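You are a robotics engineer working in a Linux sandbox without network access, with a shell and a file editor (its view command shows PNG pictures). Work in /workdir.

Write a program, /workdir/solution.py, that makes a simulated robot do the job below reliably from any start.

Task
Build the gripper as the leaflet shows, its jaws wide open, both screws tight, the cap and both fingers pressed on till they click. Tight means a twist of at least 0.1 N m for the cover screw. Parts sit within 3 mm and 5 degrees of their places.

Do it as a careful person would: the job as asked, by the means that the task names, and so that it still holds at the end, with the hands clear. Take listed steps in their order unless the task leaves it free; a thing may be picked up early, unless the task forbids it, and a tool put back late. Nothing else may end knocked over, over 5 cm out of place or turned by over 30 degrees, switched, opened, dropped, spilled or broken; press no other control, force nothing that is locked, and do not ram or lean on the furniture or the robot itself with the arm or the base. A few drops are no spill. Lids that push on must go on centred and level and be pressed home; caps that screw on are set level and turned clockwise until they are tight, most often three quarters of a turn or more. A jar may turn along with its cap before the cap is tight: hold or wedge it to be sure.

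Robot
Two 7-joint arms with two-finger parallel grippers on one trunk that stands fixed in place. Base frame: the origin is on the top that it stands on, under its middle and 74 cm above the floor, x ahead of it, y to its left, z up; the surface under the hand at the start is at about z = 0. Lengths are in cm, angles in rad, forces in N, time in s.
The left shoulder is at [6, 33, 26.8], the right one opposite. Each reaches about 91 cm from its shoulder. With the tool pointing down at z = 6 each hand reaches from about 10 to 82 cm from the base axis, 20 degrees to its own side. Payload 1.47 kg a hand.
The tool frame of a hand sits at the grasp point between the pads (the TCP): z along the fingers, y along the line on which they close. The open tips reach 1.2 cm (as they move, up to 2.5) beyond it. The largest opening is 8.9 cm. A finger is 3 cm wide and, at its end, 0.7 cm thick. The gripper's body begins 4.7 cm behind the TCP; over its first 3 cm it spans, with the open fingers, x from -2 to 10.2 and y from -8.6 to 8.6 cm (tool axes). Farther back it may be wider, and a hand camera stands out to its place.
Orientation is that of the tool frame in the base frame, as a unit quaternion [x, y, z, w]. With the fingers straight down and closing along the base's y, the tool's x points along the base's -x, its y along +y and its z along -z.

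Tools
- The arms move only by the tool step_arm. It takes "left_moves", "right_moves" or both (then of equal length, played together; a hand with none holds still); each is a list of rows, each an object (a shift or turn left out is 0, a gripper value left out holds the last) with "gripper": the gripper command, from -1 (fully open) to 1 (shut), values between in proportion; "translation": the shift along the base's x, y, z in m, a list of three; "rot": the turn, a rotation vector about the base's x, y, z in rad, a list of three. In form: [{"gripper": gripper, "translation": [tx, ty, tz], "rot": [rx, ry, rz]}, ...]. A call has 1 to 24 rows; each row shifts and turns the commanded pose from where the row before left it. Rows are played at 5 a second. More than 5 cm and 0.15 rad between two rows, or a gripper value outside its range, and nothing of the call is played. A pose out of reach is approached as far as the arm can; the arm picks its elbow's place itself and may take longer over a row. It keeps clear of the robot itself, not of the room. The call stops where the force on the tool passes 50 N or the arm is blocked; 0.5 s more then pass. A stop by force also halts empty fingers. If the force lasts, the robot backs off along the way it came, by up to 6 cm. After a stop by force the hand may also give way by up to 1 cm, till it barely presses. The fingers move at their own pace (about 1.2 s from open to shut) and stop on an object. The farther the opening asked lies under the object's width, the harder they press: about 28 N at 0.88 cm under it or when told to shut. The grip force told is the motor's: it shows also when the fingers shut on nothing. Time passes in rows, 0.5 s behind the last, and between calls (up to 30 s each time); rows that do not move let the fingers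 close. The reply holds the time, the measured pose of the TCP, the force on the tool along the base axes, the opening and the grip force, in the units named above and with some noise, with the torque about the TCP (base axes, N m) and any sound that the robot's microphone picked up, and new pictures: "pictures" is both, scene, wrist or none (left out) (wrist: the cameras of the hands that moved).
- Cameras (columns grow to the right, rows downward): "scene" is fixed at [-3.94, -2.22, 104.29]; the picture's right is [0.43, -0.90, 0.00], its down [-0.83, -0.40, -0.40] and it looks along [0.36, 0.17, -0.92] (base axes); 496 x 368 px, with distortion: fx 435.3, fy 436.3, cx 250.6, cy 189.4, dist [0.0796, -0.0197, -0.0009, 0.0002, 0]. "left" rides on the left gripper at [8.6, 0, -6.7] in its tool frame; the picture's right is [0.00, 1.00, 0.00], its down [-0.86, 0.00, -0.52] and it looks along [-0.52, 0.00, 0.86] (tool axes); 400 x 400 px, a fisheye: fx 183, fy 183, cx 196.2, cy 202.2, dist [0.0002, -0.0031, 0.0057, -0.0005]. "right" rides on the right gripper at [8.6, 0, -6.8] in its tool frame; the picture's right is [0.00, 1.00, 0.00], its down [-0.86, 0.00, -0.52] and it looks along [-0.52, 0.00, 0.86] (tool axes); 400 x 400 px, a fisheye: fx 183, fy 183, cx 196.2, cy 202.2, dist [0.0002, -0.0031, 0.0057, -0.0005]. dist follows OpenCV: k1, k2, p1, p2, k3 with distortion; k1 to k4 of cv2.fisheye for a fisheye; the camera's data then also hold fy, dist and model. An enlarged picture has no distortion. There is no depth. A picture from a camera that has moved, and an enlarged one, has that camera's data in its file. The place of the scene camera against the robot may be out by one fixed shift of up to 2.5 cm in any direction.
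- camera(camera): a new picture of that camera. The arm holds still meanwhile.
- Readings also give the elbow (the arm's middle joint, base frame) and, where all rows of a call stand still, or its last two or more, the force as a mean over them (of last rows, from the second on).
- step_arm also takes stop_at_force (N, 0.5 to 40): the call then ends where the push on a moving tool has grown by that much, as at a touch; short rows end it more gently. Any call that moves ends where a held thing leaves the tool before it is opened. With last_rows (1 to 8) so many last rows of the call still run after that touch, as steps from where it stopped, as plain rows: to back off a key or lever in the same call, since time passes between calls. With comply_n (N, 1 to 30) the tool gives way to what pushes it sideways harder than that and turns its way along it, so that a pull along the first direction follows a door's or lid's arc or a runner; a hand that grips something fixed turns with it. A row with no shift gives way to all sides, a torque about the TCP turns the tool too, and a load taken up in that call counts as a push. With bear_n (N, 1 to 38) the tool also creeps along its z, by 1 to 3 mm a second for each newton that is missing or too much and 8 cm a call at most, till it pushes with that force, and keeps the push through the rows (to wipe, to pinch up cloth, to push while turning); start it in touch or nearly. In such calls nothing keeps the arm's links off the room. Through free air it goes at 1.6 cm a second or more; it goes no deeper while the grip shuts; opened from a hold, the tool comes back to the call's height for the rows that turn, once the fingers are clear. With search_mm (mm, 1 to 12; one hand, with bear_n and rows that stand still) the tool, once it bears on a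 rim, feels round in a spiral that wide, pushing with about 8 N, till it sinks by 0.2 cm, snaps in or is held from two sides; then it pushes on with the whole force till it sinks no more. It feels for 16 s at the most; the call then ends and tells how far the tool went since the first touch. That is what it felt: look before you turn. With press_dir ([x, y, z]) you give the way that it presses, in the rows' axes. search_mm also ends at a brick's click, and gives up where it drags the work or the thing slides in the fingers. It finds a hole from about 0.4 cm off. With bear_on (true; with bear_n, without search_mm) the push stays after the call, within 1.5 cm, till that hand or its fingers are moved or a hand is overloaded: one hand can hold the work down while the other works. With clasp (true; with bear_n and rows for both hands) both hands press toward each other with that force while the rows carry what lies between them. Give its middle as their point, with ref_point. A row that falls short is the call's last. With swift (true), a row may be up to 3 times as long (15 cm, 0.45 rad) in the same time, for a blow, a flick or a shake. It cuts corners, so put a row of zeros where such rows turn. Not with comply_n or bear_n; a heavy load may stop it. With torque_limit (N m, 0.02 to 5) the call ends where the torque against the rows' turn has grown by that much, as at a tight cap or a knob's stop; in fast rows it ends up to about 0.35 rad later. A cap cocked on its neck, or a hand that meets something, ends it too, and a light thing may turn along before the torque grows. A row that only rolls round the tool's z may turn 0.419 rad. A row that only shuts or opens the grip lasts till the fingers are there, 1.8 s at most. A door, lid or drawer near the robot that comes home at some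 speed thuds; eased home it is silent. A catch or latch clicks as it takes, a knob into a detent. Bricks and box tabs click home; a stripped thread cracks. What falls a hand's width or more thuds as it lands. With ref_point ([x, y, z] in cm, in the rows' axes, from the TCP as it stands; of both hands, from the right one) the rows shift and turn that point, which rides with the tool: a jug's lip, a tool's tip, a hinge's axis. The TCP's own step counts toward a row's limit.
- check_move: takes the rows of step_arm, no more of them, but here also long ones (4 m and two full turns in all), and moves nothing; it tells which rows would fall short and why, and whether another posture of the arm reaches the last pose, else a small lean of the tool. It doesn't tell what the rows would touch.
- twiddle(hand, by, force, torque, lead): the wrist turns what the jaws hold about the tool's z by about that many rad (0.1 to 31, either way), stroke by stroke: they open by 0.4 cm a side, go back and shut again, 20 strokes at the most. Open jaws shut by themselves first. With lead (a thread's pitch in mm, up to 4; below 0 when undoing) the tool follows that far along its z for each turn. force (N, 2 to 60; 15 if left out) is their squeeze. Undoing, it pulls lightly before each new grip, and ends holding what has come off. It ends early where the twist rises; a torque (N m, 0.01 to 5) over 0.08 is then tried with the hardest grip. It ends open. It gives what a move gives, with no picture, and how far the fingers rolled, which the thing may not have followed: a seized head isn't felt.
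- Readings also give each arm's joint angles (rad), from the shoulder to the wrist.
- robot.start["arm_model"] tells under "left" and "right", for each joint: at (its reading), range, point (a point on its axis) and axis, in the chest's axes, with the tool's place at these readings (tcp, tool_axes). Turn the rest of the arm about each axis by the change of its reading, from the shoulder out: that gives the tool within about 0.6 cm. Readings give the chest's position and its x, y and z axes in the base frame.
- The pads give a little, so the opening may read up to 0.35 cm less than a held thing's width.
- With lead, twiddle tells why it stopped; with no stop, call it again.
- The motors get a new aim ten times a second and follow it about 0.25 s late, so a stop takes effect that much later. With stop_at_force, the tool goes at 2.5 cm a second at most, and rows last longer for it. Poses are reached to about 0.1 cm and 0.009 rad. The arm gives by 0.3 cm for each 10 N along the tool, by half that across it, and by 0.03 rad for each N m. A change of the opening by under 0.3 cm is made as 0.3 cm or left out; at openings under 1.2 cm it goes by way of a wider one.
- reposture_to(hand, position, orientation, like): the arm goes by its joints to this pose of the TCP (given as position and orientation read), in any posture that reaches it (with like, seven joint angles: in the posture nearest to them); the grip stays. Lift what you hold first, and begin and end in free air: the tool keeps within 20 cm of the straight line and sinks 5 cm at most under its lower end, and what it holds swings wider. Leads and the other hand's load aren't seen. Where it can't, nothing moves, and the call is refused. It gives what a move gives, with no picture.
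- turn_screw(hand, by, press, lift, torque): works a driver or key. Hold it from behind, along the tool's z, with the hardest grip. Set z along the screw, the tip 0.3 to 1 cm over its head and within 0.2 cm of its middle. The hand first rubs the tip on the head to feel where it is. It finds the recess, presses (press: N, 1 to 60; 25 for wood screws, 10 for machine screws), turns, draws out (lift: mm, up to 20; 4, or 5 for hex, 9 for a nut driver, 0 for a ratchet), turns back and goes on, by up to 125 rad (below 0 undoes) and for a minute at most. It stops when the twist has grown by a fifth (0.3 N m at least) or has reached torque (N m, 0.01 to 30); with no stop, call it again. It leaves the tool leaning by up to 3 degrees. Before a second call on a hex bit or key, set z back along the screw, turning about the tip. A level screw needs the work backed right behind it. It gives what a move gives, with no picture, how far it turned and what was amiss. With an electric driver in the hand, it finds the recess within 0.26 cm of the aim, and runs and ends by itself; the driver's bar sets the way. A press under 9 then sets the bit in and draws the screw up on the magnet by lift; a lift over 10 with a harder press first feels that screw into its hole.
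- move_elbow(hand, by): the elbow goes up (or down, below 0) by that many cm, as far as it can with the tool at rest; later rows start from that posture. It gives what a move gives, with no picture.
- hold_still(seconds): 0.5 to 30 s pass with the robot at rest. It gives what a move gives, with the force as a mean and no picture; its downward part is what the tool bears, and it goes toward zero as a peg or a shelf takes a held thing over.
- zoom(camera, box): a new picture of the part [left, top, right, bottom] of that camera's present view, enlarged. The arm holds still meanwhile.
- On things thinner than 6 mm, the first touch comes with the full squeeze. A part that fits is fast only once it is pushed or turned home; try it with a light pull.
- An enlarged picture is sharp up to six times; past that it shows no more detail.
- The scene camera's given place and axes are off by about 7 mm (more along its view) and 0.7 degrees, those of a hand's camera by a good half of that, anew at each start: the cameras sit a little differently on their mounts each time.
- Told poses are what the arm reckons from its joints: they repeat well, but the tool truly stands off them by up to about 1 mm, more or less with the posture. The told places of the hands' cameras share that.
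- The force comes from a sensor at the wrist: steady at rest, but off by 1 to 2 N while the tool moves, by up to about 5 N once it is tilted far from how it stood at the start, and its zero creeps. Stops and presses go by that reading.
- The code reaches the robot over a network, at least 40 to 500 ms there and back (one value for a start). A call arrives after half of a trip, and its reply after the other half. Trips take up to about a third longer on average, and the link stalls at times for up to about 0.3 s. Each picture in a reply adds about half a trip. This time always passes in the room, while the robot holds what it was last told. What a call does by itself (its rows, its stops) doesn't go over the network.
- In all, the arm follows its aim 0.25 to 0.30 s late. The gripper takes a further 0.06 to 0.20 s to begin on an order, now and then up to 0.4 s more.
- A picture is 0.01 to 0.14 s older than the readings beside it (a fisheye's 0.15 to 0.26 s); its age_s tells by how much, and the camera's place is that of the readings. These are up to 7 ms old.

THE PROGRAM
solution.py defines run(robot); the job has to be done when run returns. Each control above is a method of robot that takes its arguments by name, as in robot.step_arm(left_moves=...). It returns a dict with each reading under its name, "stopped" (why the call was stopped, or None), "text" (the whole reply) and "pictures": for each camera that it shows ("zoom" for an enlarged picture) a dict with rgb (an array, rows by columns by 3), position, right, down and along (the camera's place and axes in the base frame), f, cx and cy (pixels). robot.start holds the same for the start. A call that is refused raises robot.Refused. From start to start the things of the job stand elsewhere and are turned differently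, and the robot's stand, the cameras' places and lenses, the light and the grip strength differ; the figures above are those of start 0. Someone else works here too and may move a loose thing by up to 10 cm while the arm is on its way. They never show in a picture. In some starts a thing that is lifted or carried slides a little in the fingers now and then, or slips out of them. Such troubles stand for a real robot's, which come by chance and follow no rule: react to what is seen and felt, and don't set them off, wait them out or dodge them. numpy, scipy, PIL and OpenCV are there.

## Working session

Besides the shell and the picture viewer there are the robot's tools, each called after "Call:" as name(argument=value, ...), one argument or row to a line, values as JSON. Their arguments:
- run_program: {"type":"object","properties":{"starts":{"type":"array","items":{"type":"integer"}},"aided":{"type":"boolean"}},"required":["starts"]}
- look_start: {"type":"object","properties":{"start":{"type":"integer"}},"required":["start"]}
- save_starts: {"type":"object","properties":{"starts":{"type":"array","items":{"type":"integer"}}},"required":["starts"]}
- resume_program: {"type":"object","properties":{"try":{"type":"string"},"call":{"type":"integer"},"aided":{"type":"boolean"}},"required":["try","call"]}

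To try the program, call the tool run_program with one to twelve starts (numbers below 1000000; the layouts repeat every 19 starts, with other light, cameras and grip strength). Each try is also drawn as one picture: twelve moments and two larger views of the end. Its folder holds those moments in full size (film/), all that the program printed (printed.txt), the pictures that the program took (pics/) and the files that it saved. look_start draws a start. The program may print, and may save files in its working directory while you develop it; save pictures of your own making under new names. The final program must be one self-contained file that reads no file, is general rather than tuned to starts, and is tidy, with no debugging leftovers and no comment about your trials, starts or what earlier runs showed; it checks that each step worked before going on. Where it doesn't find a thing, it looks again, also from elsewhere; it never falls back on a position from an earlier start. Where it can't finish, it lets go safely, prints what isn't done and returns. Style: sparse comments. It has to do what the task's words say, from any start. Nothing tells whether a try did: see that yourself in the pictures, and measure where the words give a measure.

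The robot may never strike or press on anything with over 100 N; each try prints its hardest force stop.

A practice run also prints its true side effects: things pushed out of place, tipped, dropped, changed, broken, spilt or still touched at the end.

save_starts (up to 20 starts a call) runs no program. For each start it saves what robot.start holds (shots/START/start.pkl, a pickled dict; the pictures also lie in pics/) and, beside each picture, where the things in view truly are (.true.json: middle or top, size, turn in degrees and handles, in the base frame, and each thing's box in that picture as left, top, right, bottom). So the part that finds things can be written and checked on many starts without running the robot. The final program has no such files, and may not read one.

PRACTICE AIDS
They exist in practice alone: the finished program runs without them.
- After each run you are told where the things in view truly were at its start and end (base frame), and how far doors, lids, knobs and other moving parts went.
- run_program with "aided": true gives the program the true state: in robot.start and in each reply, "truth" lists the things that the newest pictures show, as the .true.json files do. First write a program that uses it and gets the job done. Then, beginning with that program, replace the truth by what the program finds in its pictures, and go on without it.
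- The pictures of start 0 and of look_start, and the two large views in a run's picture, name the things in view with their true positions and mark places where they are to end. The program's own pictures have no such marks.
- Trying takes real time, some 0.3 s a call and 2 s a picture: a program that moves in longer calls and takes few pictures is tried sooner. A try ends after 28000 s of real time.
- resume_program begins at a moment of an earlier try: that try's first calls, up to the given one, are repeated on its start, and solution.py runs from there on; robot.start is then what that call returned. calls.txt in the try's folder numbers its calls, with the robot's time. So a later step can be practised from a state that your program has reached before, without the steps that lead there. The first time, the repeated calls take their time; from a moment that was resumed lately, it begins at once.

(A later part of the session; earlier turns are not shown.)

```bash
cd /workdir; cat src/g_grasp.py src/h_handle.py
```

```text
# ---------------------------------------------------------------- choosing grasps

# Where each kind can be pinched: the middle, the line on which the jaws close, the width, how poor a hold it is.
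PINCHES = {
    BODY: [((x, 0, 5.2), Y, 5.8, 0) for x in (-4.5, 4.5)],
    SLIDE: [((0, 0, 2.6), X, 1.0, 0), ((0, 0, 2.6), Y, 1.0, 0), ((0, 0, 0.5), Y, 4.7, 3), ((0, 1.6, 0.5), X, 1.6, 3),
            ((4.2, -1.8, 0.49), Z, 0.98, 3)],
    PINION: [((0, 0, 2.1), Y, 1.2, 0), ((0, 0, 0.5), X, 2.84, 3)],
    COVER: [((0, 0, 0.45), Y, 5.8, 0), ((4, 0, 0.45), Y, 5.8, 1), ((-4, 0, 0.45), Y, 5.8, 1)],
    SCREW: [((0, 0, 1.36), Y, 1.09, 0), ((0, 0, 0.35), Y, 0.574, 1)],
    BUSH: [((0, 0, 1.22), Y, 2.4, 0), ((0, 0, 0.2), Y, 1.78, 1)],
    CAP: [((0, 0, 0.9), Y, 2.2, 0), ((0, 0, 0.2), Y, 2.2, 1)],
    FINGER: [((0, 0, 1.6), Y, 2.0, 0), ((0.5, 0, 1.6), Y, 2.0, 0.3), ((0, 0, 1.6), X, 2.0, 0.2), ((0.3, 0, 3.6), Y, 1.8, 0.5)],
    PAD: [((0.385, 0, 2.3), Y, 2.2, 0), ((0.385, 0, 1.55), Y, 2.2, 0.2), ((0.07, 0, 2.6), X, 1.405, 0.5)],
    DRIVER: [((0, 0, 14.4), Y, 3.18, 0), ((0, 0, 17.4), Y, 3.18, 1)],
}


def opening(width):
    return max(2.0, width + 1.1)


def way_out(tool):
    """The steepest way up that slips a thing out from between the open jaws."""
    return unit(Z - tool[:3, 1] * tool[2, 1])


def backed(tool, way, by):
    return shift(*way * by) @ tool


class Grasps:
    """All ways to pinch a kind of thing, as tool poses in its frame. Those of one 'stance' differ by a shift alone."""

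    def __init__(self, kind):
        rows, pitches, heft = [], np.arange(24 if kind.period else 13) * PI / 12, max(1, kind.shape.radius / 2.5)
        for stance, ((middle, axis, width, poor), pitch, flip) in enumerate(itertools.product(PINCHES[kind], pitches, (0, PI))):
            T = pose(middle) @ swung(np.eye(4), Y, axis) @ turn(Y, pitch) @ turn(Z, flip)
            rows += [(T @ shift(off, 0, depth - tip_reach(width)), width, stance, poor + 0.4 * off ** 2 + heft * (1.15 - depth) ** 2)
                     for off in (-1.1, -0.6, 0, 0.6, 1.1) for depth in (0.3, 0.5, 0.7, 1.1)]
            rows += [(T @ shift(off, 0, 0.28 - tip_reach(width)), width, stance, poor + 3 * heft) for off in (-1.33, 1.33)]
        self.kind, (self.poses, self.widths, self.stances, self.costs) = kind, map(np.array, zip(*rows))
        for width in np.unique(self.widths):
            some = np.flatnonzero(self.widths == width)
            room = distances(placed(self.poses[some], hand_balls(width + 0.3)), blocks_of(kind.bulk, np.eye(4)))
            self.costs[some[room < 0.09]] = np.inf

    def costs_at(self, poses, blocks, among, aloft=False):
        """How awkward each grasp is with the thing at each of the poses; infinite where the hand has no room."""
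        costs = np.full((len(poses), len(self.poses)), np.inf)
        for width in np.unique(self.widths):
            balls = np.vstack([hand_balls(opening(width)), jaw_balls(width)])
            balls[balls[:, 3] > 0.9, 3] += 0.5
            for row, T in zip(costs, poses):
                some = np.flatnonzero(among & (self.widths == width))
                tools = T @ self.poses[some]
                if not aloft:
                    above = (tools[:, 2, :3] @ balls[:, :3].T - balls[:, 3]).min(1) + tools[:, 2, 3]
                    good = (above > 0.1) & (tools[:, 2, 2] < 0.1) & (np.abs(tools[:, 2, 1]) < 0.7)
                    some, tools = some[good], tools[good]
                if len(some):
                    room = (distances if aloft else clearance)(placed(tools, balls), blocks)
                    tilt = 0 if aloft else np.arccos(np.clip(-tools[:, 2, 2], -1, 1))
                    row[some] = np.where(room > 0.1, 0.7 * tilt ** 2 + 2.5 * np.maximum(0, 0.45 - room), np.inf)
        return costs


Plan = collections.namedtuple("Plan", "cost hand index grasp width poses")


class Planner:
    def __init__(self, rig, scene):
        self.rig, self.scene, self.cache, self.tried = rig, scene, {}, []

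    def grasps(self, kind):
        if kind not in self.cache:
            self.cache[kind] = Grasps(kind)
        return self.cache[kind]

    def end(self, thing, poses, among=True):
        """The poses of a thing at one end of its way, with the costs of all grasps there."""
        grasps = self.grasps(thing.kind)
        blocks = self.scene.blocks([thing]) + COLUMNS + TRUNK
        sunk = self.scene.floor_at(carry(poses[0], thing.kind.shape.middle)) - carry(poses[0], thing.kind.shape.hull)[:, 2].min()
        lifted = shift(z=sunk * (0 < sunk < 0.3)) @ poses
        return np.array(poses), grasps.costs_at(lifted, blocks, np.isfinite(grasps.costs) & among)

    def easiest(self, hand, thing, ends, extra=0.0):
        """The best plan for this hand to hold the thing alike at all the ends, or None."""
        grasps, arm, blocks = self.grasps(thing.kind), self.rig.arms[hand], self.scene.blocks([thing])
        extra = extra + sum(0.15 + 0.5 * (grasps.stances == grasps.stances[p.index]) for p in self.tried if p.hand == hand)
        stretches = [arm.stretch(poses[:, None] @ grasps.poses) for poses, _ in ends]
        costs = [np.where(s < 6, c + 0.3 * s, np.inf) for (_, c), s in zip(ends, stretches)]
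        known = [np.full((len(c), grasps.stances.max() + 1), np.nan) for c in costs]
        for _ in range(60):
            totals = [c + np.nan_to_num(k, nan=0.5, posinf=np.inf)[:, grasps.stances] for c, k in zip(costs, known)]
            total = grasps.costs + extra + sum(t.min(0) for t in totals)
            g = total.argmin()
            if np.isinf(total[g]):
                break
            chosen, stance = [t[:, g].argmin() for t in totals], grasps.stances[g]
            unknown = [(k[i], poses[i] @ grasps.poses[g]) for k, i, (poses, _) in zip(known, chosen, ends) if np.isnan(k[i, stance])]
            if not unknown:
                return Plan(total[g], hand, g, grasps.poses[g], grasps.widths[g], [poses[i] for i, (poses, _) in zip(chosen, ends)])
            row, tool = unknown[0]
            found = self.rig.postures(hand, [backed(tool, way_out(tool), 6), tool], blocks, opening(grasps.widths[g]), alone=True)
            row[stance] = 0.6 * found[0][0] if found else np.inf
        return None

    def direct(self, thing, start, goals, among=True):
        """The best plan to take the thing and bring it to one of the goals in the same grasp, or None."""
        ends, best = [start, self.end(thing, goals, among & np.isfinite(start[1]).any(0))], None
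        for hand in sorted(HANDS, key=lambda h: h != thing.seen_by):
            plan = self.easiest(hand, thing, ends, 0.8 * (hand != thing.seen_by))
            best = plan if plan and (best is None or plan.cost < best.cost) else best
        return best

    def staging(self, thing, start, goal):
        """A plan to lay the thing down in the open, in a way that is nearer to being fit for the goal."""
        kind, grasps, spot = thing.kind, self.grasps(thing.kind), self.scene.free_spot(thing.kind.shape.radius)
        usable = [np.isfinite(grasps.costs_at(kind.twins(kind.lying(down)), [], np.isfinite(grasps.costs))).any(0) for down in kind.downs]
        wanted, order = np.isfinite(goal[1]).any(0), []
        for _ in kind.downs:
            order += [i for i, some in enumerate(usable) if i not in order and (some & wanted).any()]
            wanted = np.any([wanted] + [usable[i] for i in order], axis=0)
        for i, rise in itertools.product(order or [0], (0.08, 1.0, 2.2)):
            lying = kind.twins(kind.lying(kind.downs[i]))[::1 if kind.period else 12]
            plan = self.direct(thing, start, [shift(*spot + rise * Z) @ turn(Z, a * PI / 4) @ T for a in range(8) for T in lying])
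            if plan:
                return plan, "down"
        return None

    def beside(self, thing, held, width, goal):
        """The thing's turns about itself, and for each the costs of the grasps next to a hand that holds it so."""
        rolls = np.array(thing.kind.twins(np.eye(4))[::1 if thing.kind.period else 6])
        blocks = hand_blocks(held, width) + hand_blocks(held, opening(width))
        grasps = self.grasps(thing.kind)
        alike = np.abs((rolls[:, None] @ grasps.poses)[..., :3, 1] @ held[:3, 1])   # across, the jaws meet the handle's flats
        return rolls, 2 * grasps.costs_at(rolls, blocks, np.isfinite(goal[1]).any(0), aloft=True) + 2 * alike * (thing.kind is DRIVER)

    def receive(self, hand, thing, rolls, costs, goal):
        """The plan for this hand to take the thing over and bring it to the goal, and the turn it refers to; or None."""
        plan = self.easiest(hand, thing, [goal], costs.min(0))
        return plan and (plan, rolls[costs[:, plan.index].argmin()])

    def relay(self, thing, start, goal):
        """Plans for one hand to take the thing and for the other to take it over, or None."""
        grasps, best = self.grasps(thing.kind), None
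        first = grasps.costs + start[1].min(0)
        pairs = [(g, *self.beside(thing, grasps.poses[g], grasps.widths[g], goal)) for g in np.argsort(first)[:150] if np.isfinite(first[g])]
        totals = np.array([first[g] + (costs.min(0) + grasps.costs + goal[1].min(0)).min() for g, _, costs in pairs])
        for i, hand in itertools.product(np.argsort(totals)[:10], HANDS):
            if np.isfinite(totals[i]) and (best is None or totals[i] < best[0] - 1.2):
                g, rolls, costs = pairs[i]
                plan = self.easiest(hand, thing, [start], np.where(np.arange(len(first)) == g, 0.8 * (hand != thing.seen_by), np.inf))
                passed = plan and self.receive(other(hand), thing, rolls, costs, goal)
                if passed and (best is None or plan.cost + passed[0].cost < best[0]):
                    best = plan.cost + passed[0].cost, plan, passed
        return best and best[1:]

    def meeting(self, giver, held, taken, gap):
        """A pose in the air for a thing, at which both grasps can be had, or None."""
        rig, blocks, taker = self.rig, self.scene.blocks(), other(giver)
        places = rig.random.uniform((26, -14, 14), (min(42, self.scene.one(LEAFLET).T[0, 3] - 14), 14, 31), (2000, 3))
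        poses = np.array([pose(p, R) for p, R in zip(places, Rotation.random(len(places), 1).as_matrix())])
        poses = poses @ pose(-(held + taken)[:3, 3] / 2)
        ease = -0.02 * places[:, 2] - 0.04 * np.maximum(0, 14 - norm((places - self.scene.one(BODY).middle)[:, :2], axis=1))
        for hand, grasp in ((giver, held), (taker, taken)):
            tools, arm = poses @ grasp, rig.arms[hand]
            ease += (tools[:, :3, 2] * unit(unit(places - arm.points[0]) - 0.7 * Z)).sum(1) - arm.stretch(tools)
            ease -= 10 * (clearance(placed(tools, np.vstack([PALM_BALLS, (0, 0, 0, 7)])), blocks) < 3.9)
        found = []
        for T in poses[np.argsort(-ease)[:30]]:
            first = rig.postures(giver, [T @ held, T @ held @ shift(z=-7)], blocks, margin=2, alone=True)
            second = first and rig.postures(taker, [T @ taken @ shift(z=-7), T @ taken], blocks, gap, 2, alone=True)
            if second:
                a, b = rig.arms[giver].balls(first[0][1])[0], rig.arms[taker].balls(second[0][1])[0]
                if (norm(a[:, None, :3] - b[:, :3], axis=-1) - a[:, None, 3] - b[:, 3]).min() > 10:
                    found.append((first[0][0] + second[0][0], T))
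            if len(found) > 4:
                break
        return min(found, key=lambda f: f[0])[1] if found else None

# ---------------------------------------------------------------- taking and putting down

HELD = (0.3, 0.1, 0.3, 0.03, 0.15, 0.03)       # how far a thing may stray in the jaws, along the tool's axes
SEEN = (0.15, 0.15, 0.04, 0.005, 0.005, 0.03)  # how far a thing just measured may seem to have moved
PADS = shift(z=1.5)


class Hold:
    """A thing in a hand; 'T' is its pose in the tool frame."""

    def __init__(self, thing, T, width):
        self.thing, self.T, self.width = thing, T, width

    def model(self, tool, leeway=HELD, slip=np.eye(4)):
        """The thing as a model that turns about the pads."""
        return Model([(self.thing.kind.held, inv(PADS) @ self.T)], tool @ PADS @ slip, leeway, tool)


class Hands:
    def __init__(self, rig, scene):
        self.rig, self.scene, self.planner, self.holds = rig, scene, Planner(rig, scene), {}

    def where(self, hand):
        return self.rig.tool(hand) @ self.holds[hand].T

    def tool_for(self, hand, T):
        return T @ inv(self.holds[hand].T)

    def gripping(self, hand):
        """Whether the hand still holds its thing; one that is gone is noted as lost."""
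        hold = self.holds[hand]
        if self.rig.gap(hand) > hold.width / 2:
            return True
        self.scene.lost.append((hold.thing.kind, carry(self.where(hand), hold.thing.kind.shape.middle)))
        self.forget(hand)
        self.rig.jaws(hand, WIDEST)
        return False

    def check(self, hand):
        if hand in self.holds and not self.gripping(hand):
            raise Failed("a thing left the jaws")

    def forget(self, hand):
        self.rig.load[hand] = NO_LOAD
        return self.holds.pop(hand).thing

    def move(self, hand, goal, step=4.0, **options):
        """A straight move that must not be cut short, unless by a touch that was asked for."""
        stopped = self.rig.line(hand, goal, step, **options)
        self.check(hand)
        if stopped and not ("stop_at_force" in options and stopped != "fell short"):
            raise Failed(stopped)
        return stopped

    def go(self, hand, poses, blocks):
        arrived = self.rig.reach(hand, poses, blocks)
        self.check(hand)
        if not arrived:
            raise Failed("no clear way")

    def close_on(self, hand, thing, T, width):
        rig, shape = self.rig, thing.kind.shape
        rig.jaws(hand, 0)
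        rig.rest(hand)
        trace("closed", hand, thing.kind.name, "gap", rig.gap(hand), "width", width, rig.force(hand))
        if not width - 0.42 < rig.gap(hand) < width + 0.25:
            rig.jaws(hand, max(opening(width), rig.gap(hand) + 0.8))
            return False
        self.holds[hand] = Hold(thing, inv(rig.tool(hand)) @ T, width)
        points = shape.points[::max(1, len(shape.points) // 50)]
        rig.load[hand] = np.c_[carry(self.holds[hand].T, points), np.full(len(points), 0.1)]
        return True

    def pick(self, thing, plan):
        rig, scene, hand, shape = self.rig, self.scene, plan.hand, thing.kind.shape
        thing.T, thing.seen_by = plan.poses[0], None
        tool = thing.T @ plan.grasp
        way = way_out(tool)
        trace("pick", hand, thing.kind.name, "cost", plan.cost, "grasp", show(plan.grasp), "tool", show(tool))
        scene.park(other(hand))
        rig.jaws(hand, opening(plan.width))
        self.go(hand, [backed(tool, way, 6), tool], scene.blocks())
        model = Model(shape, thing.T, SEEN)
        views = fit([rig.snap(hand, thing.middle, min(shape.radius + 1.5, 9))], [model], 0.3, scene.screens([thing]), 0.01)
        trace("last look", show6(gap_between(thing.T, model.T)), model.share, model.length)
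        sketch(views, [model], "last")
        if model.share < 0.5 and model.length > 2:
            raise Failed(f"the {thing.kind.name} has moved")
        tool = model.T @ plan.grasp
        self.move(hand, backed(tool, way, 2.2), 1.0)
        self.move(hand, tool, 0.2, stop_at_force=5)
        trace("down", show6(gap_between(tool, rig.tool(hand))), rig.force(hand))
        if norm((rig.tool(hand) - tool)[:3, 3]) > 0.3 or not self.close_on(hand, thing, model.T, plan.width):
            self.move(hand, backed(tool, way, 6), 1.0)
            raise Failed(f"no grip on the {thing.kind.name}")
        scene.things.remove(thing)
        self.move(hand, backed(tool, Z, 0.6), 0.3)
        self.move(hand, backed(tool, Z, 6), 1.5)

    def let_go(self, hand, rise=5.0):
        """Opens the jaws and draws them up; the thing is loose again."""
        width, T = self.holds[hand].width, self.where(hand)
        thing = self.forget(hand)
        thing.T, tool = T, self.rig.aim[hand]
        self.scene.things.append(thing)
        self.rig.jaws(hand, opening(width))
        self.move(hand, backed(tool, way_out(tool), 1.0), 0.35)
        self.move(hand, backed(tool, way_out(tool), rise), 1.5)
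        return thing

    def find_held(self, hand, views, leeway):
        """The model of the held thing, which may have slid, that fits the pictures best."""
        hold, tool, before, found = self.holds[hand], self.rig.tool(hand), self.where(hand), []
        shape = hold.thing.kind.held
        pitches = sorted(np.linspace(-0.2, 0.2, 3 + 4 * (shape.radius > 8)), key=abs)
        for x, z, pitch in itertools.product((0, -0.5, 0.5), (0, 0.5, -0.5, 1.0), pitches):
            model = hold.model(tool, leeway, shift(x, 0, z) @ turn(Y, pitch))
            fit(views, [model], 0.35 + leeway[1] / 2, self.scene.screens(), 0.01)
            slid = norm(carry(model.first, shape.middle) - carry(before, shape.middle))
            found.append((model.gain - 0.08 * slid * model.length, model))
            if model.share > 0.66 + 0.08 * slid:
                break
        best = max(found, key=lambda f: f[0])[1]
        trace("held", len(views), show6(gap_between(hold.T, inv(tool) @ best.first)), best.share, best.length, len(found))
        sketch(views, [best], "held")
        return best

    def measure_held(self, hand):
        """Corrects the pose of the held part from the hand's own camera, which cannot tell the screwdriver's pitch."""
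        hold = self.holds[hand]
        shape = hold.thing.kind.shape
        if hold.thing.kind is not DRIVER:
            model = self.find_held(hand, [self.rig.snap(hand, carry(self.where(hand), shape.middle), min(shape.radius + 1.2, 9))], HELD)
            hold.T = inv(self.rig.tool(hand)) @ model.first if model.share > 0.5 else hold.T

    def put(self, hand, goal):
        """Sets the held thing down at the goal."""
        tool = self.tool_for(hand, goal)
        self.go(hand, [backed(tool, Z, 6), tool], self.scene.blocks())
        self.measure_held(hand)
        tool = self.tool_for(hand, goal)
        self.move(hand, backed(tool, Z, 1.5), 1.0)
        self.move(hand, tool, 0.12, stop_at_force=5)
        return self.let_go(hand)

    def hand_over(self, giver, plan, roll):
        """Passes the held thing to the other hand, which takes it as planned. Tells whether the arms could meet."""
        rig, scene, taker, thing = self.rig, self.scene, plan.hand, self.holds[giver].thing
        taken = roll @ plan.grasp
        T = self.planner.meeting(giver, inv(self.holds[giver].T), taken, opening(plan.width))
        if T is None:
            return False
        tool = self.tool_for(giver, T)
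        scene.park(taker)
        self.go(giver, [tool, tool @ shift(z=-7)], scene.blocks())
        self.measure_held(giver)
        rig.jaws(taker, WIDEST)
        shape, held, giving = thing.kind.held, self.where(giver), hand_blocks(rig.tool(giver), rig.gap(giver))
        middle, half = carry(held, shape.middle) - 3 * (thing.kind is DRIVER) * held[:3, 2], min(shape.radius + 2.5, 11)
        edgewise = [middle + side * axis for side in SIDES for axis in rig.tool(giver)[:3, (0, 2)].T]
        views = scene.look(taker, middle, half, [(16 + half, 1.0, 0.6, 1.4, 0.2)], avoid=giving, apart=edgewise)
        if views:
            model = self.find_held(giver, views, (0.5, 0.15, 0.5, 0.02, 0.15, 0.02))
            held = model.first if model.share > 0.5 else held
        tool = held @ taken
        self.go(taker, [tool @ shift(z=-8), tool], scene.blocks() + giving)
        if thing.kind is not DRIVER:
            self.move(taker, tool @ shift(z=-5), 1.0)
            views.append(rig.snap(taker, middle, half))
            model = Model(shape, held, (0.3, 0.3, 0.3, 0.05, 0.05, 0.05))
            for slack in (0.5, 0.15):
                fit(views, [model], slack, wobble=0.05)
            trace("handover", show6(gap_between(held, model.T)), model.share, model.length)
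            sketch(views, [model], "handover")
            held = model.T if model.share > 0.5 else held
        self.check(giver)
        tool = held @ taken
        rig.jaws(taker, opening(plan.width))
        self.move(taker, tool @ shift(z=-4), 1.0)
        self.move(taker, tool, 0.2, stop_at_force=4)
        if norm((rig.tool(taker) - tool)[:3, 3]) > 0.3 or not self.close_on(taker, thing, held @ roll, plan.width):
            self.move(taker, tool @ shift(z=-8), 1.0)
            raise Failed(f"the other hand got no grip on the {thing.kind.name}")
        rig.jaws(giver, opening(self.holds[giver].width) + 0.5)
        self.forget(giver)
        self.move(giver, rig.aim[giver] @ shift(z=-7), 1.0)
        self.check(taker)
        scene.park(giver)
        return True

    def take(self, thing, goals, among=True):
        """Gets the thing into a hand that can bring it to one of the goals; gives that hand and that goal."""
        planner, scene = self.planner, self.scene
        for _ in range(2):
            start = planner.end(thing, thing.kind.twins(thing.T))
            plan, passed = planner.direct(thing, start, goals, among), None
            if plan is None:
                goal = planner.end(thing, goals, among)
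                ways = [lambda: planner.staging(thing, start, goal), lambda: planner.relay(thing, start, goal)]
                first, second = ways[::-1] if thing.kind is DRIVER or len(planner.tried) % 4 == 3 else ways
                plan, passed = first() or second() or (None, None)
            if plan is None:
                raise Failed(f"no way to take the {thing.kind.name}")
            if plan.hand == thing.seen_by:
                break
            if not scene.inspect(plan.hand, thing):
                scene.lose(thing)
                raise Failed(f"the {thing.kind.name} has moved")
        planner.tried.append(plan)
        self.pick(thing, plan)
        if passed == "down":
            self.put(plan.hand, plan.poses[1])
            raise Failed(f"the {thing.kind.name} had to be laid down first")
        if passed:
            if not self.hand_over(plan.hand, *passed):
                raise Failed("the hands cannot meet")
            plan = passed[0]
        return plan.hand, plan.poses[-1]

    def empty(self):
        """Lifts a hand that is still among the things, and lays down whatever the hands hold."""
        for hand in HANDS:
            tool, balls = self.rig.tool(hand), np.vstack([hand_balls(self.rig.gap(hand)), self.rig.load[hand]])
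            if clearance(placed(tool[None], balls), self.scene.blocks())[0] < 0.5:
                self.rig.line(hand, backed(tool, Z, 5), 0.6)
        for hand in list(self.holds):
            self.rig.rest(hand, 8)
            if self.gripping(hand):
                self.lay_down(hand)

    def lay_down(self, hand):
        """Lays the held thing in the open, or a tool in its place; through the other hand if need be."""
        scene, planner, hold = self.scene, self.planner, self.holds[hand]
        kind = hold.thing.kind
        scene.park(other(hand))
        if kind is DRIVER:
            goals = kind.twins(scene.driver_rest)
        else:
            spot = shift(*scene.free_spot(kind.shape.radius))
            goals = [spot @ turn(Z, k * PI / 4) @ T for down in kind.downs for T in kind.twins(kind.lying(down)) for k in range(8)]
        if self.put_any(hand, goals, (0.08, 0.3, 0.7)):
            return
        end = planner.end(hold.thing, goals[::1 + len(goals) // 50])
        passed = planner.receive(other(hand), hold.thing, *planner.beside(hold.thing, inv(hold.T), hold.width, end), end)
        if passed and self.hand_over(hand, *passed):
            hand = other(hand)
        if not self.put_any(hand, goals, (0.08, 0.3, 0.7, 1.5, 3)):
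            raise Failed(f"no place to lay the {kind.name} down")

    def put_any(self, hand, goals, rises):
        """Sets the held thing down at one of the goals, from as low as the hand has room for. Tells whether it could."""
        blocks, balls = self.scene.blocks(), hand_balls(opening(self.holds[hand].width))
        for rise in rises:
            tools = shift(z=rise) @ np.array(goals) @ inv(self.holds[hand].T)
            ease = np.where(clearance(placed(tools, balls), blocks) > 0.05, tools[:, 2, 2] + self.rig.arms[hand].stretch(tools), np.inf)
            for i in np.argsort(ease)[:12]:
                if np.isfinite(ease[i]) and self.rig.postures(hand, [backed(tools[i], Z, 6), tools[i]], blocks):
                    return self.put(hand, shift(z=rise) @ goals[i])
        return None
```

```bash
cd /workdir; cat src/i_job.py src/y_debug.py; cat build.sh res.sh tr.sh sm.sh rng.sh off.py ed.py
```

```text
# ---------------------------------------------------------------- the job

# A step: the part, what it goes on, its places there, how high above them it starts to go in, and the push for that.
Step = collections.namedtuple("Step", "kind host seats entry force")
HALF_TURNS = (np.eye(4), turn(Z, PI))
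STEPS = [
    Step(SLIDE, BODY, [R @ shift(-POST, 0, FLOOR) for R in HALF_TURNS], 1.1, 4),
    Step(PINION, BODY, [shift(z=FLOOR)], 3.9, 4),
    Step(COVER, BODY, [shift(z=RIM)], 2.3, 6),
    Step(SCREW, BODY, [R @ shift(HOLE, 0, 6.18) for R in HALF_TURNS], 0.62, 3),
    Step(BUSH, BODY, [shift(z=6.08)], 1.45, 6),
    Step(CAP, BODY, [shift(z=7.77)], 1.03, 15),
    Step(FINGER, SLIDE, [shift(z=1.98)], 1.42, 8),
    Step(PAD, FINGER, [shift(1.03, 0, 2.41)], 2.15, 5),
]
CLICKING, SEATED = (CAP, FINGER), (0.3, 0.3, 0.3, 0.1, 0.1, 0.1)
SCREW_HOME, PITCH_RADIUS = 5.61, 1.25
STROKE, TIGHT = 1.5 * PI, 0.17   # a turn of the screwdriver, and the twist in N m at which it ends


class Gauge:
    """The cameras' watch over a held thing and the built part that it goes on."""

    def __init__(self, hands, hand, host):
        self.rig, self.scene, self.hands, self.hand, self.host = hands.rig, hands.scene, hands, hand, host
        self.drifts = {hand: np.zeros(3)}

    def bring_observer(self, point, leans, apart_from, avoid):
        if self.scene.take_view(other(self.hand), point, 0.45, 23, leans, apart_from, avoid=avoid):
            self.drifts[other(self.hand)] = np.zeros(3)

    def fit(self, point, half, models, slack):
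        """Fits the models and the assembly in new pictures."""
        views = [self.rig.snap(h, point, half) for h in self.drifts]
        for view, drift in zip(views, self.drifts.values()):
            view.drift = drift
        views = self.scene.register(views, models, slack, (0.01, 0.25)[:len(views)])
        self.drifts = {h: view.drift for h, view in zip(self.drifts, views)}
        return views

    def compare(self, point, half, slack):
        """Corrects the poses of the held thing and of its host."""
        hold, tool, screens = self.hands.holds[self.hand], self.rig.tool(self.hand), self.scene.screens()
        held = hold.model(tool)
        views = self.fit(point, half, [held], slack)
        self.hands.check(self.hand)
        if len(views) > 1 and (held.least < 0.62 or slack > 0.35):
            hold.T = inv(tool) @ held.first
            ray = unit(hold.T[:3, 3] - self.rig.eye(self.hand)[:3, 3])
            pivot = 0.9 * (hold.thing.kind is DRIVER) / hold.T[2, 3]
            tries = [hold.model(tool, HELD, turn(Y, d * ray[0] * pivot) @ shift(*d * ray * (1 - pivot * hold.T[2, 3], 1, 1)))
                     for d in (0, -0.35, 0.35, -0.7, 0.7, -1.1, 1.1)]
            for model in tries:
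                fit(views, [model], 0.2, screens, 0.001)
            trace("  along", np.array([m.gain for m in tries]))
            held = max(tries, key=lambda m: m.gain + 0.02 * m.length * (m is tries[0]))
        trace("compare", show6(gap_between(hold.T, inv(tool) @ held.first)), held.share, held.least, held.length)
        if held.share < 0.45:
            raise Failed(f"the {hold.thing.kind.name} has shifted in the jaws")
        hold.T = inv(tool) @ held.first
        if self.host.kind in (SLIDE, FINGER):
            self.scene.measure_jaw(views, self.host, slack, held.placed())
        return views


class Job:
    def __init__(self, robot):
        self.rig = Rig(robot)
        self.scene = Scene(self.rig)
        self.hands, self.checked = Hands(self.rig, self.scene), False

    def open_seats(self, step):
        """The places of this step that are still empty, as (host, seat)."""
        built = self.scene.built()
        taken = [t.middle for t in built if t.kind is step.kind]
        return [(host, seat) for host in built if host.kind is step.host for seat in step.seats
                if all(norm(carry(host.T @ seat, step.kind.shape.middle) - p) > 2 for p in taken)]

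    def loose(self, kind):
        """The built parts of this kind that are still to be pressed or screwed home."""
        return [t for t in self.scene.built() if t.kind is kind and kind in (SCREW, *CLICKING) and not t.fast]

    def shortfalls(self):
        """How far each slide stands in from wide open."""
        return [POST - abs(t.seat[0, 3]) for t in self.scene.built() if t.kind is SLIDE]

    # ---- putting parts in

    def build_in(self, step):
        kind, thing, seats = step.kind, self.scene.seek(step.kind), self.open_seats(step)
        if any(self.has_fallen_in(thing, *place) for place in seats):
            return
        mesh = turn(Z, np.mean(self.shortfalls()) / PITCH_RADIUS if kind is PINION else 0)
        hand, goal = self.hands.take(thing, [T for host, seat in seats for T in kind.twins(host.T @ seat @ mesh)])
        host = min(seats, key=lambda s: norm(carry(s[0].T @ s[1], kind.shape.middle) - carry(goal, kind.shape.middle)))[0]
        gauge, seat = Gauge(self.hands, hand, host), inv(host.T) @ goal
        self.insert(gauge, step, seat)
        clicked = "snap" in self.rig.heard
        self.hands.let_go(hand)
        part = Model(kind.shape, host.T @ seat, SEATED)
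        gauge.fit(thing.middle, max(4.5, kind.shape.radius + 1.5), [part], 0.4)
        if not self.accept(thing, part, host.seat @ seat):
            raise Failed(f"the {kind.name} does not sit in its place")
        thing.fast = clicked
        self.scene.park(other(hand))

    def has_fallen_in(self, thing, host, seat):
        scene, shape = self.scene, thing.kind.shape
        if norm(thing.middle - carry(host.T @ seat, shape.middle)) > 0.8:
            return False
        part = Model(shape, thing.T, SEATED)
        scene.register(scene.look(thing.seen_by, thing.middle, 8, [(22, 0.7, 0.4)] * 2, scene.things), [part])
        return self.accept(thing, part, host.seat @ seat)

    def insert(self, gauge, step, seat):
        rig, hands, hand, host, kind = self.rig, self.hands, gauge.hand, gauge.host, step.kind

        def tool_at(height, twist=0.0):
            goal = host.T @ shift(z=height) @ seat @ turn(Z, twist)
            return hands.tool_for(hand, goal if kind.period else kind.twin(goal, hands.where(hand)))

        def mouth():
            return carry(host.T, np.r_[seat[:2, 3], step.seats[0][2, 3] + step.entry])

        def left():
            return (rig.tool(hand) - tool_at(0))[2, 3]

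        near, enough = max(3.0, kind.shape.radius + 1.5), min(0.4, step.entry - 0.35)
        first = hands.tool_for(hand, host.T @ seat)
        hands.go(hand, [backed(first, Z, step.entry + 4), first], self.scene.blocks())
        hands.measure_held(hand)
        views = gauge.compare((mouth() + self.scene.one(BODY).T[:3, 3] + 6 * Z) / 2, 9, 0.5)
        hands.move(hand, tool_at(step.entry + 1.5), 0.8)
        gauge.bring_observer(mouth() + 0.7 * Z, (1.1, 0.95, 0.8), [views[0].camera[:3, 3]],
                             hand_blocks(tool_at(0), rig.gap(hand) + 1) + hand_blocks(tool_at(6), rig.gap(hand)))
        gauge.compare(mouth(), max(near, 6.5), 0.5)
        for twist in (0, 0.09, -0.09, 0.2) if kind is PINION else (0, 0, 0):
            hands.move(hand, tool_at(step.entry + 0.35, twist), 0.2)
            gauge.compare(mouth(), near, 0.3)
            hands.move(hand, tool_at(step.entry + 0.12, twist), 0.1)
            rig.heard = ""
            hands.move(hand, tool_at(-0.6 * (kind is CAP), twist), 0.1, stop_at_force=step.force)
            trace("  descent", "left", left(), show6(gap_between(rig.tool(hand), tool_at(0))), rig.force(hand))
            if enough < left() and (kind is not PINION or left() > 1.3):
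                rig.feel_in(hand, max(8, step.force))
                hands.check(hand)
                trace("  felt", "left", left(), show6(gap_between(rig.tool(hand), tool_at(0))), rig.force(hand))
            if left() < enough or "snap" in rig.heard:
                return
            sketch([rig.snap(h, mouth(), near) for h in HANDS], [Model(kind.shape, hands.where(hand), FREE), self.scene.assembly()], "stuck")
            hands.move(hand, backed(rig.aim[hand], Z, step.entry + 0.8 - left()), 0.3)
            rig.rest(hand)
        raise Failed(f"the {kind.name} does not go in")

    def accept(self, thing, part, wanted):
        """Notes the thing as built in, if its model sits where it is wanted on the body."""
        scene, kind, thing.T = self.scene, thing.kind, part.T
        found = kind.twin(inv(scene.one(BODY).T) @ part.T, wanted)
        off = gap_between(wanted @ pose(kind.shape.middle), found @ pose(kind.shape.middle))
        trace("verify", kind.name, show6(off), part.share, part.least, "body", show(scene.one(BODY).T))
        if part.share < 0.5 or norm(off[:2]) > 0.25 or abs(off[2]) > 0.3 or norm(off[3:5 if kind is PINION else 6]) > 0.08:
            return False
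        thing.seat = swung(found @ pose(kind.shape.middle), Z, wanted[:3, 2]) @ pose(-kind.shape.middle)
        scene.move_body(scene.one(BODY).T)
        return True

    def measure_height(self, views, thing, guesses, screens=()):
        """Corrects how high a built part sits, and gives that height."""
        body = self.scene.one(BODY).T
        tries = [Model(thing.kind.shape, body @ shift(z=z - thing.seat[2, 3]) @ thing.seat, (0.02, 0.02, 0.2, 0.01, 0.01, 0.01)) for z in guesses]
        for model in tries:
            fit(views, [model], 0.1, self.scene.screens([thing]) + list(screens), 0.001)
        thing.T = max(tries, key=lambda m: m.share).T
        thing.seat = inv(body) @ thing.T
        trace("height", show(thing.seat), np.array([m.share for m in tries]))
        return thing.seat[2, 3]

    # ---- pressing

    def stand_over(self, point, yaws, drop):
        """Brings a hand, shut, 4 cm above the point, with room to sink by 'drop'; gives that hand and its pose there."""
        rig, scene = self.rig, self.scene
        ranked = []
        for hand, yaw in itertools.product(HANDS, yaws):
            tool = shift(*point + (4 + tip_reach(0)) * Z) @ tool_down(yaw)
            found = rig.postures(hand, [tool, backed(tool, Z, -drop)], scene.blocks(), 0, alone=True)
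            ranked += [(cost + 0.1 * norm(point - rig.arms[hand].foot), hand, tool) for cost, _ in found[:1]]
        if not ranked:
            raise Failed("no hand reaches the gripper")
        _, hand, tool = min(ranked, key=lambda r: r[0])
        scene.park(other(hand))
        rig.jaws(hand, 0)
        self.hands.go(hand, [tool, backed(tool, Z, -drop)], scene.blocks())
        return hand, tool

    def press_home(self, thing):
        """Presses on a part with the shut jaws until it clicks."""
        rig, scene, hands, step = self.rig, self.scene, self.hands, next(s for s in STEPS if s.kind is thing.kind)
        home = step.seats[0][2, 3] + FLOOR * (step.host is SLIDE)
        top = np.array([0.1 * (thing.kind is FINGER), 0, thing.kind.shape.high[2]])
        hand, tool = self.stand_over(carry(thing.T, top), heading(thing.T[:3, 0]) + np.arange(4) * PI / 2, 5)
        Gauge(hands, hand, thing).fit(thing.middle, 8, [], 0.5)
        tool[:3, 3], rig.heard = carry(thing.T, top) + tip_reach(0) * Z, ""
        hands.move(hand, backed(tool, Z, 0.6), 0.8)
        for force in (28, 38):
            if "snap" not in rig.heard:
                rig.line(hand, backed(tool, Z, -0.085 * force), 0.13, stop_at_force=force)
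                trace("  press", force, (rig.tool(hand) - tool)[:3, 3], rig.force(hand), rig.heard)
        hands.move(hand, backed(tool, Z, 5), 1.0)
        if "snap" not in rig.heard:
            rig.jaws(hand, WIDEST)
            views = scene.look(hand, thing.middle, 5, [(18, 1.0, 0.8, 0.6)] * 2, scene.built())
            if not views or self.measure_height(scene.register(views), thing, home + np.arange(4) * 0.1) > home + 0.06:
                raise Failed(f"the {thing.kind.name} does not click home")
        thing.fast, thing.seat[2, 3] = True, home

    def spread_jaws(self):
        """Pushes the finger of the slide that stands in farther out to its stop."""
        scene, hands = self.scene, self.hands
        pad = min((t for t in scene.built() if t.kind is PAD), key=lambda t: abs(t.seat[0, 3]))
        out = unit((pad.middle - scene.one(BODY).middle) * (1, 1, 0))
        hand, tool = self.stand_over(pad.middle + 1.55 * Z - 1.9 * out, heading(out) + PI / 2 * np.array(SIDES), 6)
        tool = backed(tool, Z, -5.5)
        hands.move(hand, tool, 0.4, stop_at_force=4)
        hands.move(hand, backed(tool, out, 1.0 + max(self.shortfalls())), 0.08, stop_at_force=5)
        hands.move(hand, tool, 0.3)
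        hands.move(hand, backed(tool, Z, 7), 1.0)
        self.measure_jaws()

    def measure_jaws(self):
        scene, body = self.scene, self.scene.one(BODY)
        hand = scene.nearer_hand(body.middle)
        scene.park(other(hand))
        self.rig.jaws(hand, WIDEST)
        stands = [(24, 0.3, 0.6), (22, 0.8, 0.5), (22, 0.8, 0.5)]
        views = scene.register(scene.look(hand, body.T[:3, 3] + 8 * Z, 8.5, stands, scene.built()))
        for slide in [t for t in scene.built() if t.kind is SLIDE]:
            if not any(scene.measure_jaw(views, slide, slack) for slack in (0.5, 1.2)):
                raise Failed("a jaw is not seen")
        sketch(views, [scene.assembly()], "final")
        trace("jaws", self.shortfalls())

    # ---- the screws

    def tighten(self):
        hands, driver, poses = self.hands, self.scene.seek(DRIVER), self.hands.planner.grasps(DRIVER).poses
        behind = (poses[:, 2, 2] < -0.999) & (np.abs(poses[:, 0, 3]) < 0.1) & (poses[:, 2, 3] > 18)
        hand, _ = hands.take(driver, DRIVER.twins(self.loose(SCREW)[0].T @ shift(z=2.2))[::3], behind)
        for screw in self.loose(SCREW):
            self.drive(Gauge(hands, hand, screw))
        hands.lay_down(hand)

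    def drive(self, gauge):
        rig, scene, hands, hand, screw = self.rig, self.scene, self.hands, gauge.hand, gauge.host
        hold = hands.holds[hand]

        def head():
            return carry(screw.T, SCREW.shape.high * Z)

        def tool_at(height, yaw):
            return pose(head() + height * Z, swung(tool_down(yaw) @ hold.T, Z, Z)[:3, :3]) @ inv(hold.T)

        def roll(start, end):
            for yaw in np.linspace(start, end, 3)[1:]:
                hands.move(hand, tool_at(1.0, yaw), 1.5)

        yaw = min(np.arange(24) * PI / 12,
                  key=lambda a: min([c + abs(q[6]) for c, q in rig.postures(hand, [tool_at(1, a)], scene.blocks())] + [99]))
        hands.go(hand, [tool_at(5, yaw), tool_at(0, yaw)], scene.blocks())
        first = yaw + rig.arms[hand].roll_sense * rig.joints(hand)[6] + STROKE / 2
        last = first - STROKE
        for at in np.linspace(yaw, last, 3)[1:]:
            hands.move(hand, tool_at(5, at), 1.5)
        gauge.compare(head() + 3 * Z, 10, 0.7)
        hands.move(hand, tool_at(3, last), 0.8)
        gauge.bring_observer(head() + 0.2 * Z, (1.2, 1.05, 0.9), [head() + side * rig.tool(hand)[:3, 1] + 0.5 * Z for side in SIDES],
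                             blocks_of([rod(12, 22, 60), rod(8, 18, 22)], shift(*head())))
        gauge.compare(head() + 4 * Z, 10, 0.6)
        hands.move(hand, tool_at(1.0, last), 0.5)
        stalled = False
        for _ in range(12):
            views = gauge.compare(head() + 2 * Z, 5, 0.5)
            height = self.measure_height(views, screw, SCREW_HOME + np.arange(4) * 0.14, [(DRIVER.shape, hands.where(hand))])
            if stalled and height < SCREW_HOME + 0.18:
                screw.fast = True
                hands.move(hand, backed(rig.aim[hand], Z, 3), 1.0)
                return scene.park(other(hand))
            if angle_between(hold.T[:3, 2], -Z) > 0.2:
                raise Failed("the screwdriver sits askew in the jaws")
            # The camera's error turns with the hand: two sights of the screw give its true axis.
            seen = complex(*head()[:2])
            roll(last, first)
            gauge.compare(head() + 2 * Z, 5, 0.4)
            axis = (complex(*head()[:2]) - np.exp(1j * STROKE) * seen) / (1 - np.exp(1j * STROKE))
            hands.move(hand, tool_at(0.2, first), 0.15)
            hands.move(hand, tool_at(-1.2, first), 0.08, stop_at_force=2)
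            trace("driver in tool", show(hold.T), "depth", (head() - hands.where(hand)[:3, 3]), "axis", np.array([axis.real, axis.imag]) - head()[:2], "q7", rig.joints(hand)[6])
            point = np.array([axis.real, axis.imag, head()[2]])
            stalled = (any(rig.twist(hand, point, STROKE / 3, 8, 0.07) for _ in range(3))
                       and any(rig.twist(hand, point, 0.2, 12, TIGHT) for _ in range(2)))
            hands.move(hand, backed(rig.aim[hand], Z, 1.2), 0.4)
            rig.rest(hand)
            roll(last + wrap(heading(-rig.tool(hand)[:3, 0]) - last - STROKE / 2) + STROKE / 2, last)
        raise Failed("a screw does not get tight")

    # ---- the whole

    def next_task(self):
        """What is to be done next, as its description and its doing; or None."""
        for step in STEPS:
            loose = self.loose(step.kind)
            if loose and step.kind in CLICKING:
                return f"pressing a {step.kind.name} home", lambda: self.press_home(loose[0])
            if self.open_seats(step):
                return f"putting a {step.kind.name} in", lambda: self.build_in(step)
            if loose:
                return "tightening the screws", self.tighten
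        if not self.checked:
            return "checking the jaws", self.check_jaws
        return None

    def check_jaws(self):
        self.measure_jaws()
        if max(self.shortfalls()) > 0.13:
            self.spread_jaws()
        if max(self.shortfalls()) > 0.2:
            raise Failed("the jaws are not wide open")
        self.checked = True

    def work(self):
        failures = collections.Counter()
        while task := self.next_task():
            try:
                self.hands.empty()
                if self.scene.body_astray:
                    self.scene.find_body_again()
                checkpoint(self, task[0].split()[2 if " a " in task[0] else 0])
                task[1]()
                self.hands.planner.tried.clear()
                self.rig.barred.clear()
            except Failed as why:
                trace("RETRY", why)
                failures[task[0]] += 1
                if failures[task[0]] > 9:
                    raise

    def undone(self):
        if self.scene.driver_rest is None:
            return ["everything"]
        missing = {step.kind.name: step.kind.count - sum(t.kind is step.kind for t in self.scene.built()) for step in STEPS}
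        return ([f"{count} x {name} not built in" for name, count in missing.items() if count]
                + [f"a {t.kind.name} not made fast" for step in STEPS for t in self.loose(step.kind)]
                + ["jaws not seen to be wide open"] * (not self.checked))

    def withdraw(self):
        """Lets go of what is held and takes both hands away."""
        for action in (self.hands.empty, self.hands.empty, lambda: self.scene.park("left"), lambda: self.scene.park("right")):
            try:
                action()
            except Failed as why:
                print("While withdrawing:", why)


def run(robot):
    job = Job(robot)
    try:
        job.scene.survey()
        job.work()
    except Failed as why:
        print("Stopped:", why)
    job.withdraw()
    print("Not done: " + "; ".join(job.undone()) if job.undone() else "The gripper is built.")


# DEBUG-BEGIN
import os as _os, pickle as _pickle, time as _time
_COUNT = [0, 0, 0.0]
np.set_printoptions(precision=2, suppress=True, linewidth=200)
def trace(*a):
    with open("trace.txt", "a") as f:
        print("c%d v%d t%.0f cpu%.0f" % (_COUNT[1], _COUNT[0], _COUNT[2], _time.process_time()), *[("%.2f" % x if isinstance(x, float) else x) for x in a], file=f)
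def called(name, arguments, reply):
    _COUNT[1] += 1; _COUNT[2] = reply.get("time", _COUNT[2])
    with open("replies.txt", "a") as f:
        print("== c%d" % _COUNT[1], name, {k: (v if "moves" not in k else "%d x %s" % (len(v), v[0])) for k, v in arguments.items()}, file=f)
        print(reply["text"] if name != "zoom" else "", file=f)
    extra = {k: v for k, v in reply.items() if not k.startswith(("left", "right", "chest", "text", "time", "pictures", "stopped (")) and v is not None and name != "zoom"}
    if extra: trace("  reply", name, str({k: v for k, v in extra.items() if not k.startswith("stopped in")}).replace("the force on the tool changed by as much as was asked; the commanded pose now lies on the row's line, as far along as the tool got", "touch"))
def keep(view, rig, hand):
    _COUNT[0] += 1
    view.number = _COUNT[0]
    _os.makedirs("views", exist_ok=True)
    cv2.imwrite("views/%03d.jpg" % _COUNT[0], view.rgb[..., ::-1], [cv2.IMWRITE_JPEG_QUALITY, 97])
    _pickle.dump(dict(f=view.f, centre=view.centre, told=view.told, mount=view.mount.copy(), tools=[(rig.tool(h), rig.gap(h)) for h in HANDS], hand=hand), open("views/%03d.pkl" % _COUNT[0], "wb"))
def show(T): return np.r_[T[:3,3],np.degrees(heading(T[:3,0])),np.degrees(angle_between(T[:3,2],Z))].round(2)
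def show6(d): return (d * (1, 1, 1, 57.3, 57.3, 57.3)).round(2)
def _kinds(): return {k.name: k for k in globals().values() if isinstance(k, Kind)}
def sketch(views, models, name):
    names = {id(s): n for n, k in _kinds().items() for s in (k.shape, k.held)}
    with open("fits.pkl", "ab") as f:
        _pickle.dump(dict(name=name, views=[(v.number, v.drift) for v in views], models=[[(names[id(s)], T) for s, T in m.placed()] for m in models]), f)
def checkpoint(job, name):
    name = "%s_%d" % (name.replace(" ", "_"), _COUNT[1])
    trace("checkpoint", name)
    sc, rig = job.scene, job.rig
    start = dict(rig.robot.start)
    _pickle.dump(dict(count=list(_COUNT), start=start, mount=rig.mount, parked=rig.parked, aim=rig.aim, hints=sc.hints, astray=sc.body_astray, rest=sc.driver_rest, lost=[(k.name, p) for k, p in sc.lost], duds=sc.duds, state={k: v for k, v in rig.state.items() if k != "pictures"},
                      things=[(t.kind.name, {k: v for k, v in vars(t).items() if k not in ("kind", "host")}) for t in sc.things],
                      extra={k: v for k, v in vars(job).items() if k not in ("rig", "scene", "hands")}), open("check_%s.pkl" % name.replace(" ", "_"), "wb"))
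class _Resumed:
    def __init__(self, robot, start): self._robot, self.start = robot, start
    def __getattr__(self, name): return getattr(self._robot, name)
def restore(robot, path):
    d = _pickle.load(open(path, "rb"))
    job = Job(_Resumed(robot, d["start"]))
    rig, sc = job.rig, job.scene
    rig.state.update(d["state"])
    _COUNT[:] = d["count"]
    for h in HANDS: rig.mount[h][:] = d["mount"][h]
    rig.aim, sc.hints, sc.duds = d["aim"], d["hints"], d["duds"]
    rig.parked = d.get("parked", {h: np.array([s * 0.9, -0.45, 0, 1.6, 0, 1.1, 0]) for h, s in zip(HANDS, (1, -1))})
    for n, v in d["things"]:
        t = Thing(_kinds()[n], None); vars(t).update(v); sc.things.append(t)
    vars(job).update(d["extra"]); sc.body_astray = d.get("astray", False)
    sc.driver_rest = d["rest"] if "rest" in d else sc.one(DRIVER).T
    sc.lost = [(_kinds()[n], p) for n, p in d.get("lost", [])]
    return job
# DEBUG-END
#!/bin/bash
# build.sh [extra test file]
cd /workdir; cat src/*.py $1 > solution.py; python3 -m py_compile solution.py
#!/bin/bash
# res.sh RUN checkpoint [python statement] : builds a solution.py that resumes there
cd /workdir
cat > xr.py <<F
def run(robot):
    job = restore(robot, "/workdir/runs/$1/check_$2.pkl")
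    try:
        ${3:-job.work()}
    except Failed as e:
        trace("FAILED", e); print(e)
    job.withdraw(); checkpoint(job, "end"); print(job.undone())
F
./build.sh xr.py; grep "checkpoint $2" runs/$1/trace.txt | tail -1
#!/bin/bash
grep -v " travel \|candidate\| big " /workdir/runs/$1/trace.txt | cut -c1-${W:-210}
#!/bin/bash
# sm.sh RUN... : short account of runs
for r in "$@"; do echo "== $r"; grep "RETRY\|refused.*stuck\|NO POSE\|reply.*stopped\|felt" /workdir/runs/$r/trace.txt | grep -v "touch\|torque grew\|sank and bears" | cut -c1-${W:-130} | head -${N:-14}; done
rng () 
{ 
    W=${W:-170} ./tr.sh $1 | awk -v a=$2 -v b=$3 '{n=substr($1,2)+0} n>=a && n<=b' | grep -v "  body \|along\|compare\|checkpoint" | cut -d' ' -f1,2,5-
}
rp () 
{ 
    awk -v a=$2 -v b=$3 '/^== c/{n=substr($2,2)+0} n>=a && n<=b' runs/$1/replies.txt | grep -v "^chest\|torque\|elbow\|orientation\|^time\|allow a turn\|^$" | cut -c1-${W:-220}
}
from dev import *
class Fake:
    class Refused(Exception): pass
    def __init__(s): s.start=None
def load(run,name):
    return restore(Fake(),'/workdir/runs/%s/check_%s.pkl'%(run,name))
def sub(f,a,b,n=1):
    f='/workdir/src/'+f; s=open(f).read(); assert a in s,(f,a); open(f,'w').write(s.replace(a,b,n))
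def between(f,a,b,new):
    f='/workdir/src/'+f; s=open(f).read(); i=s.index(a); j=s.index(b,i) if b else len(s); open(f,'w').write(s[:i]+new+s[j:])
```

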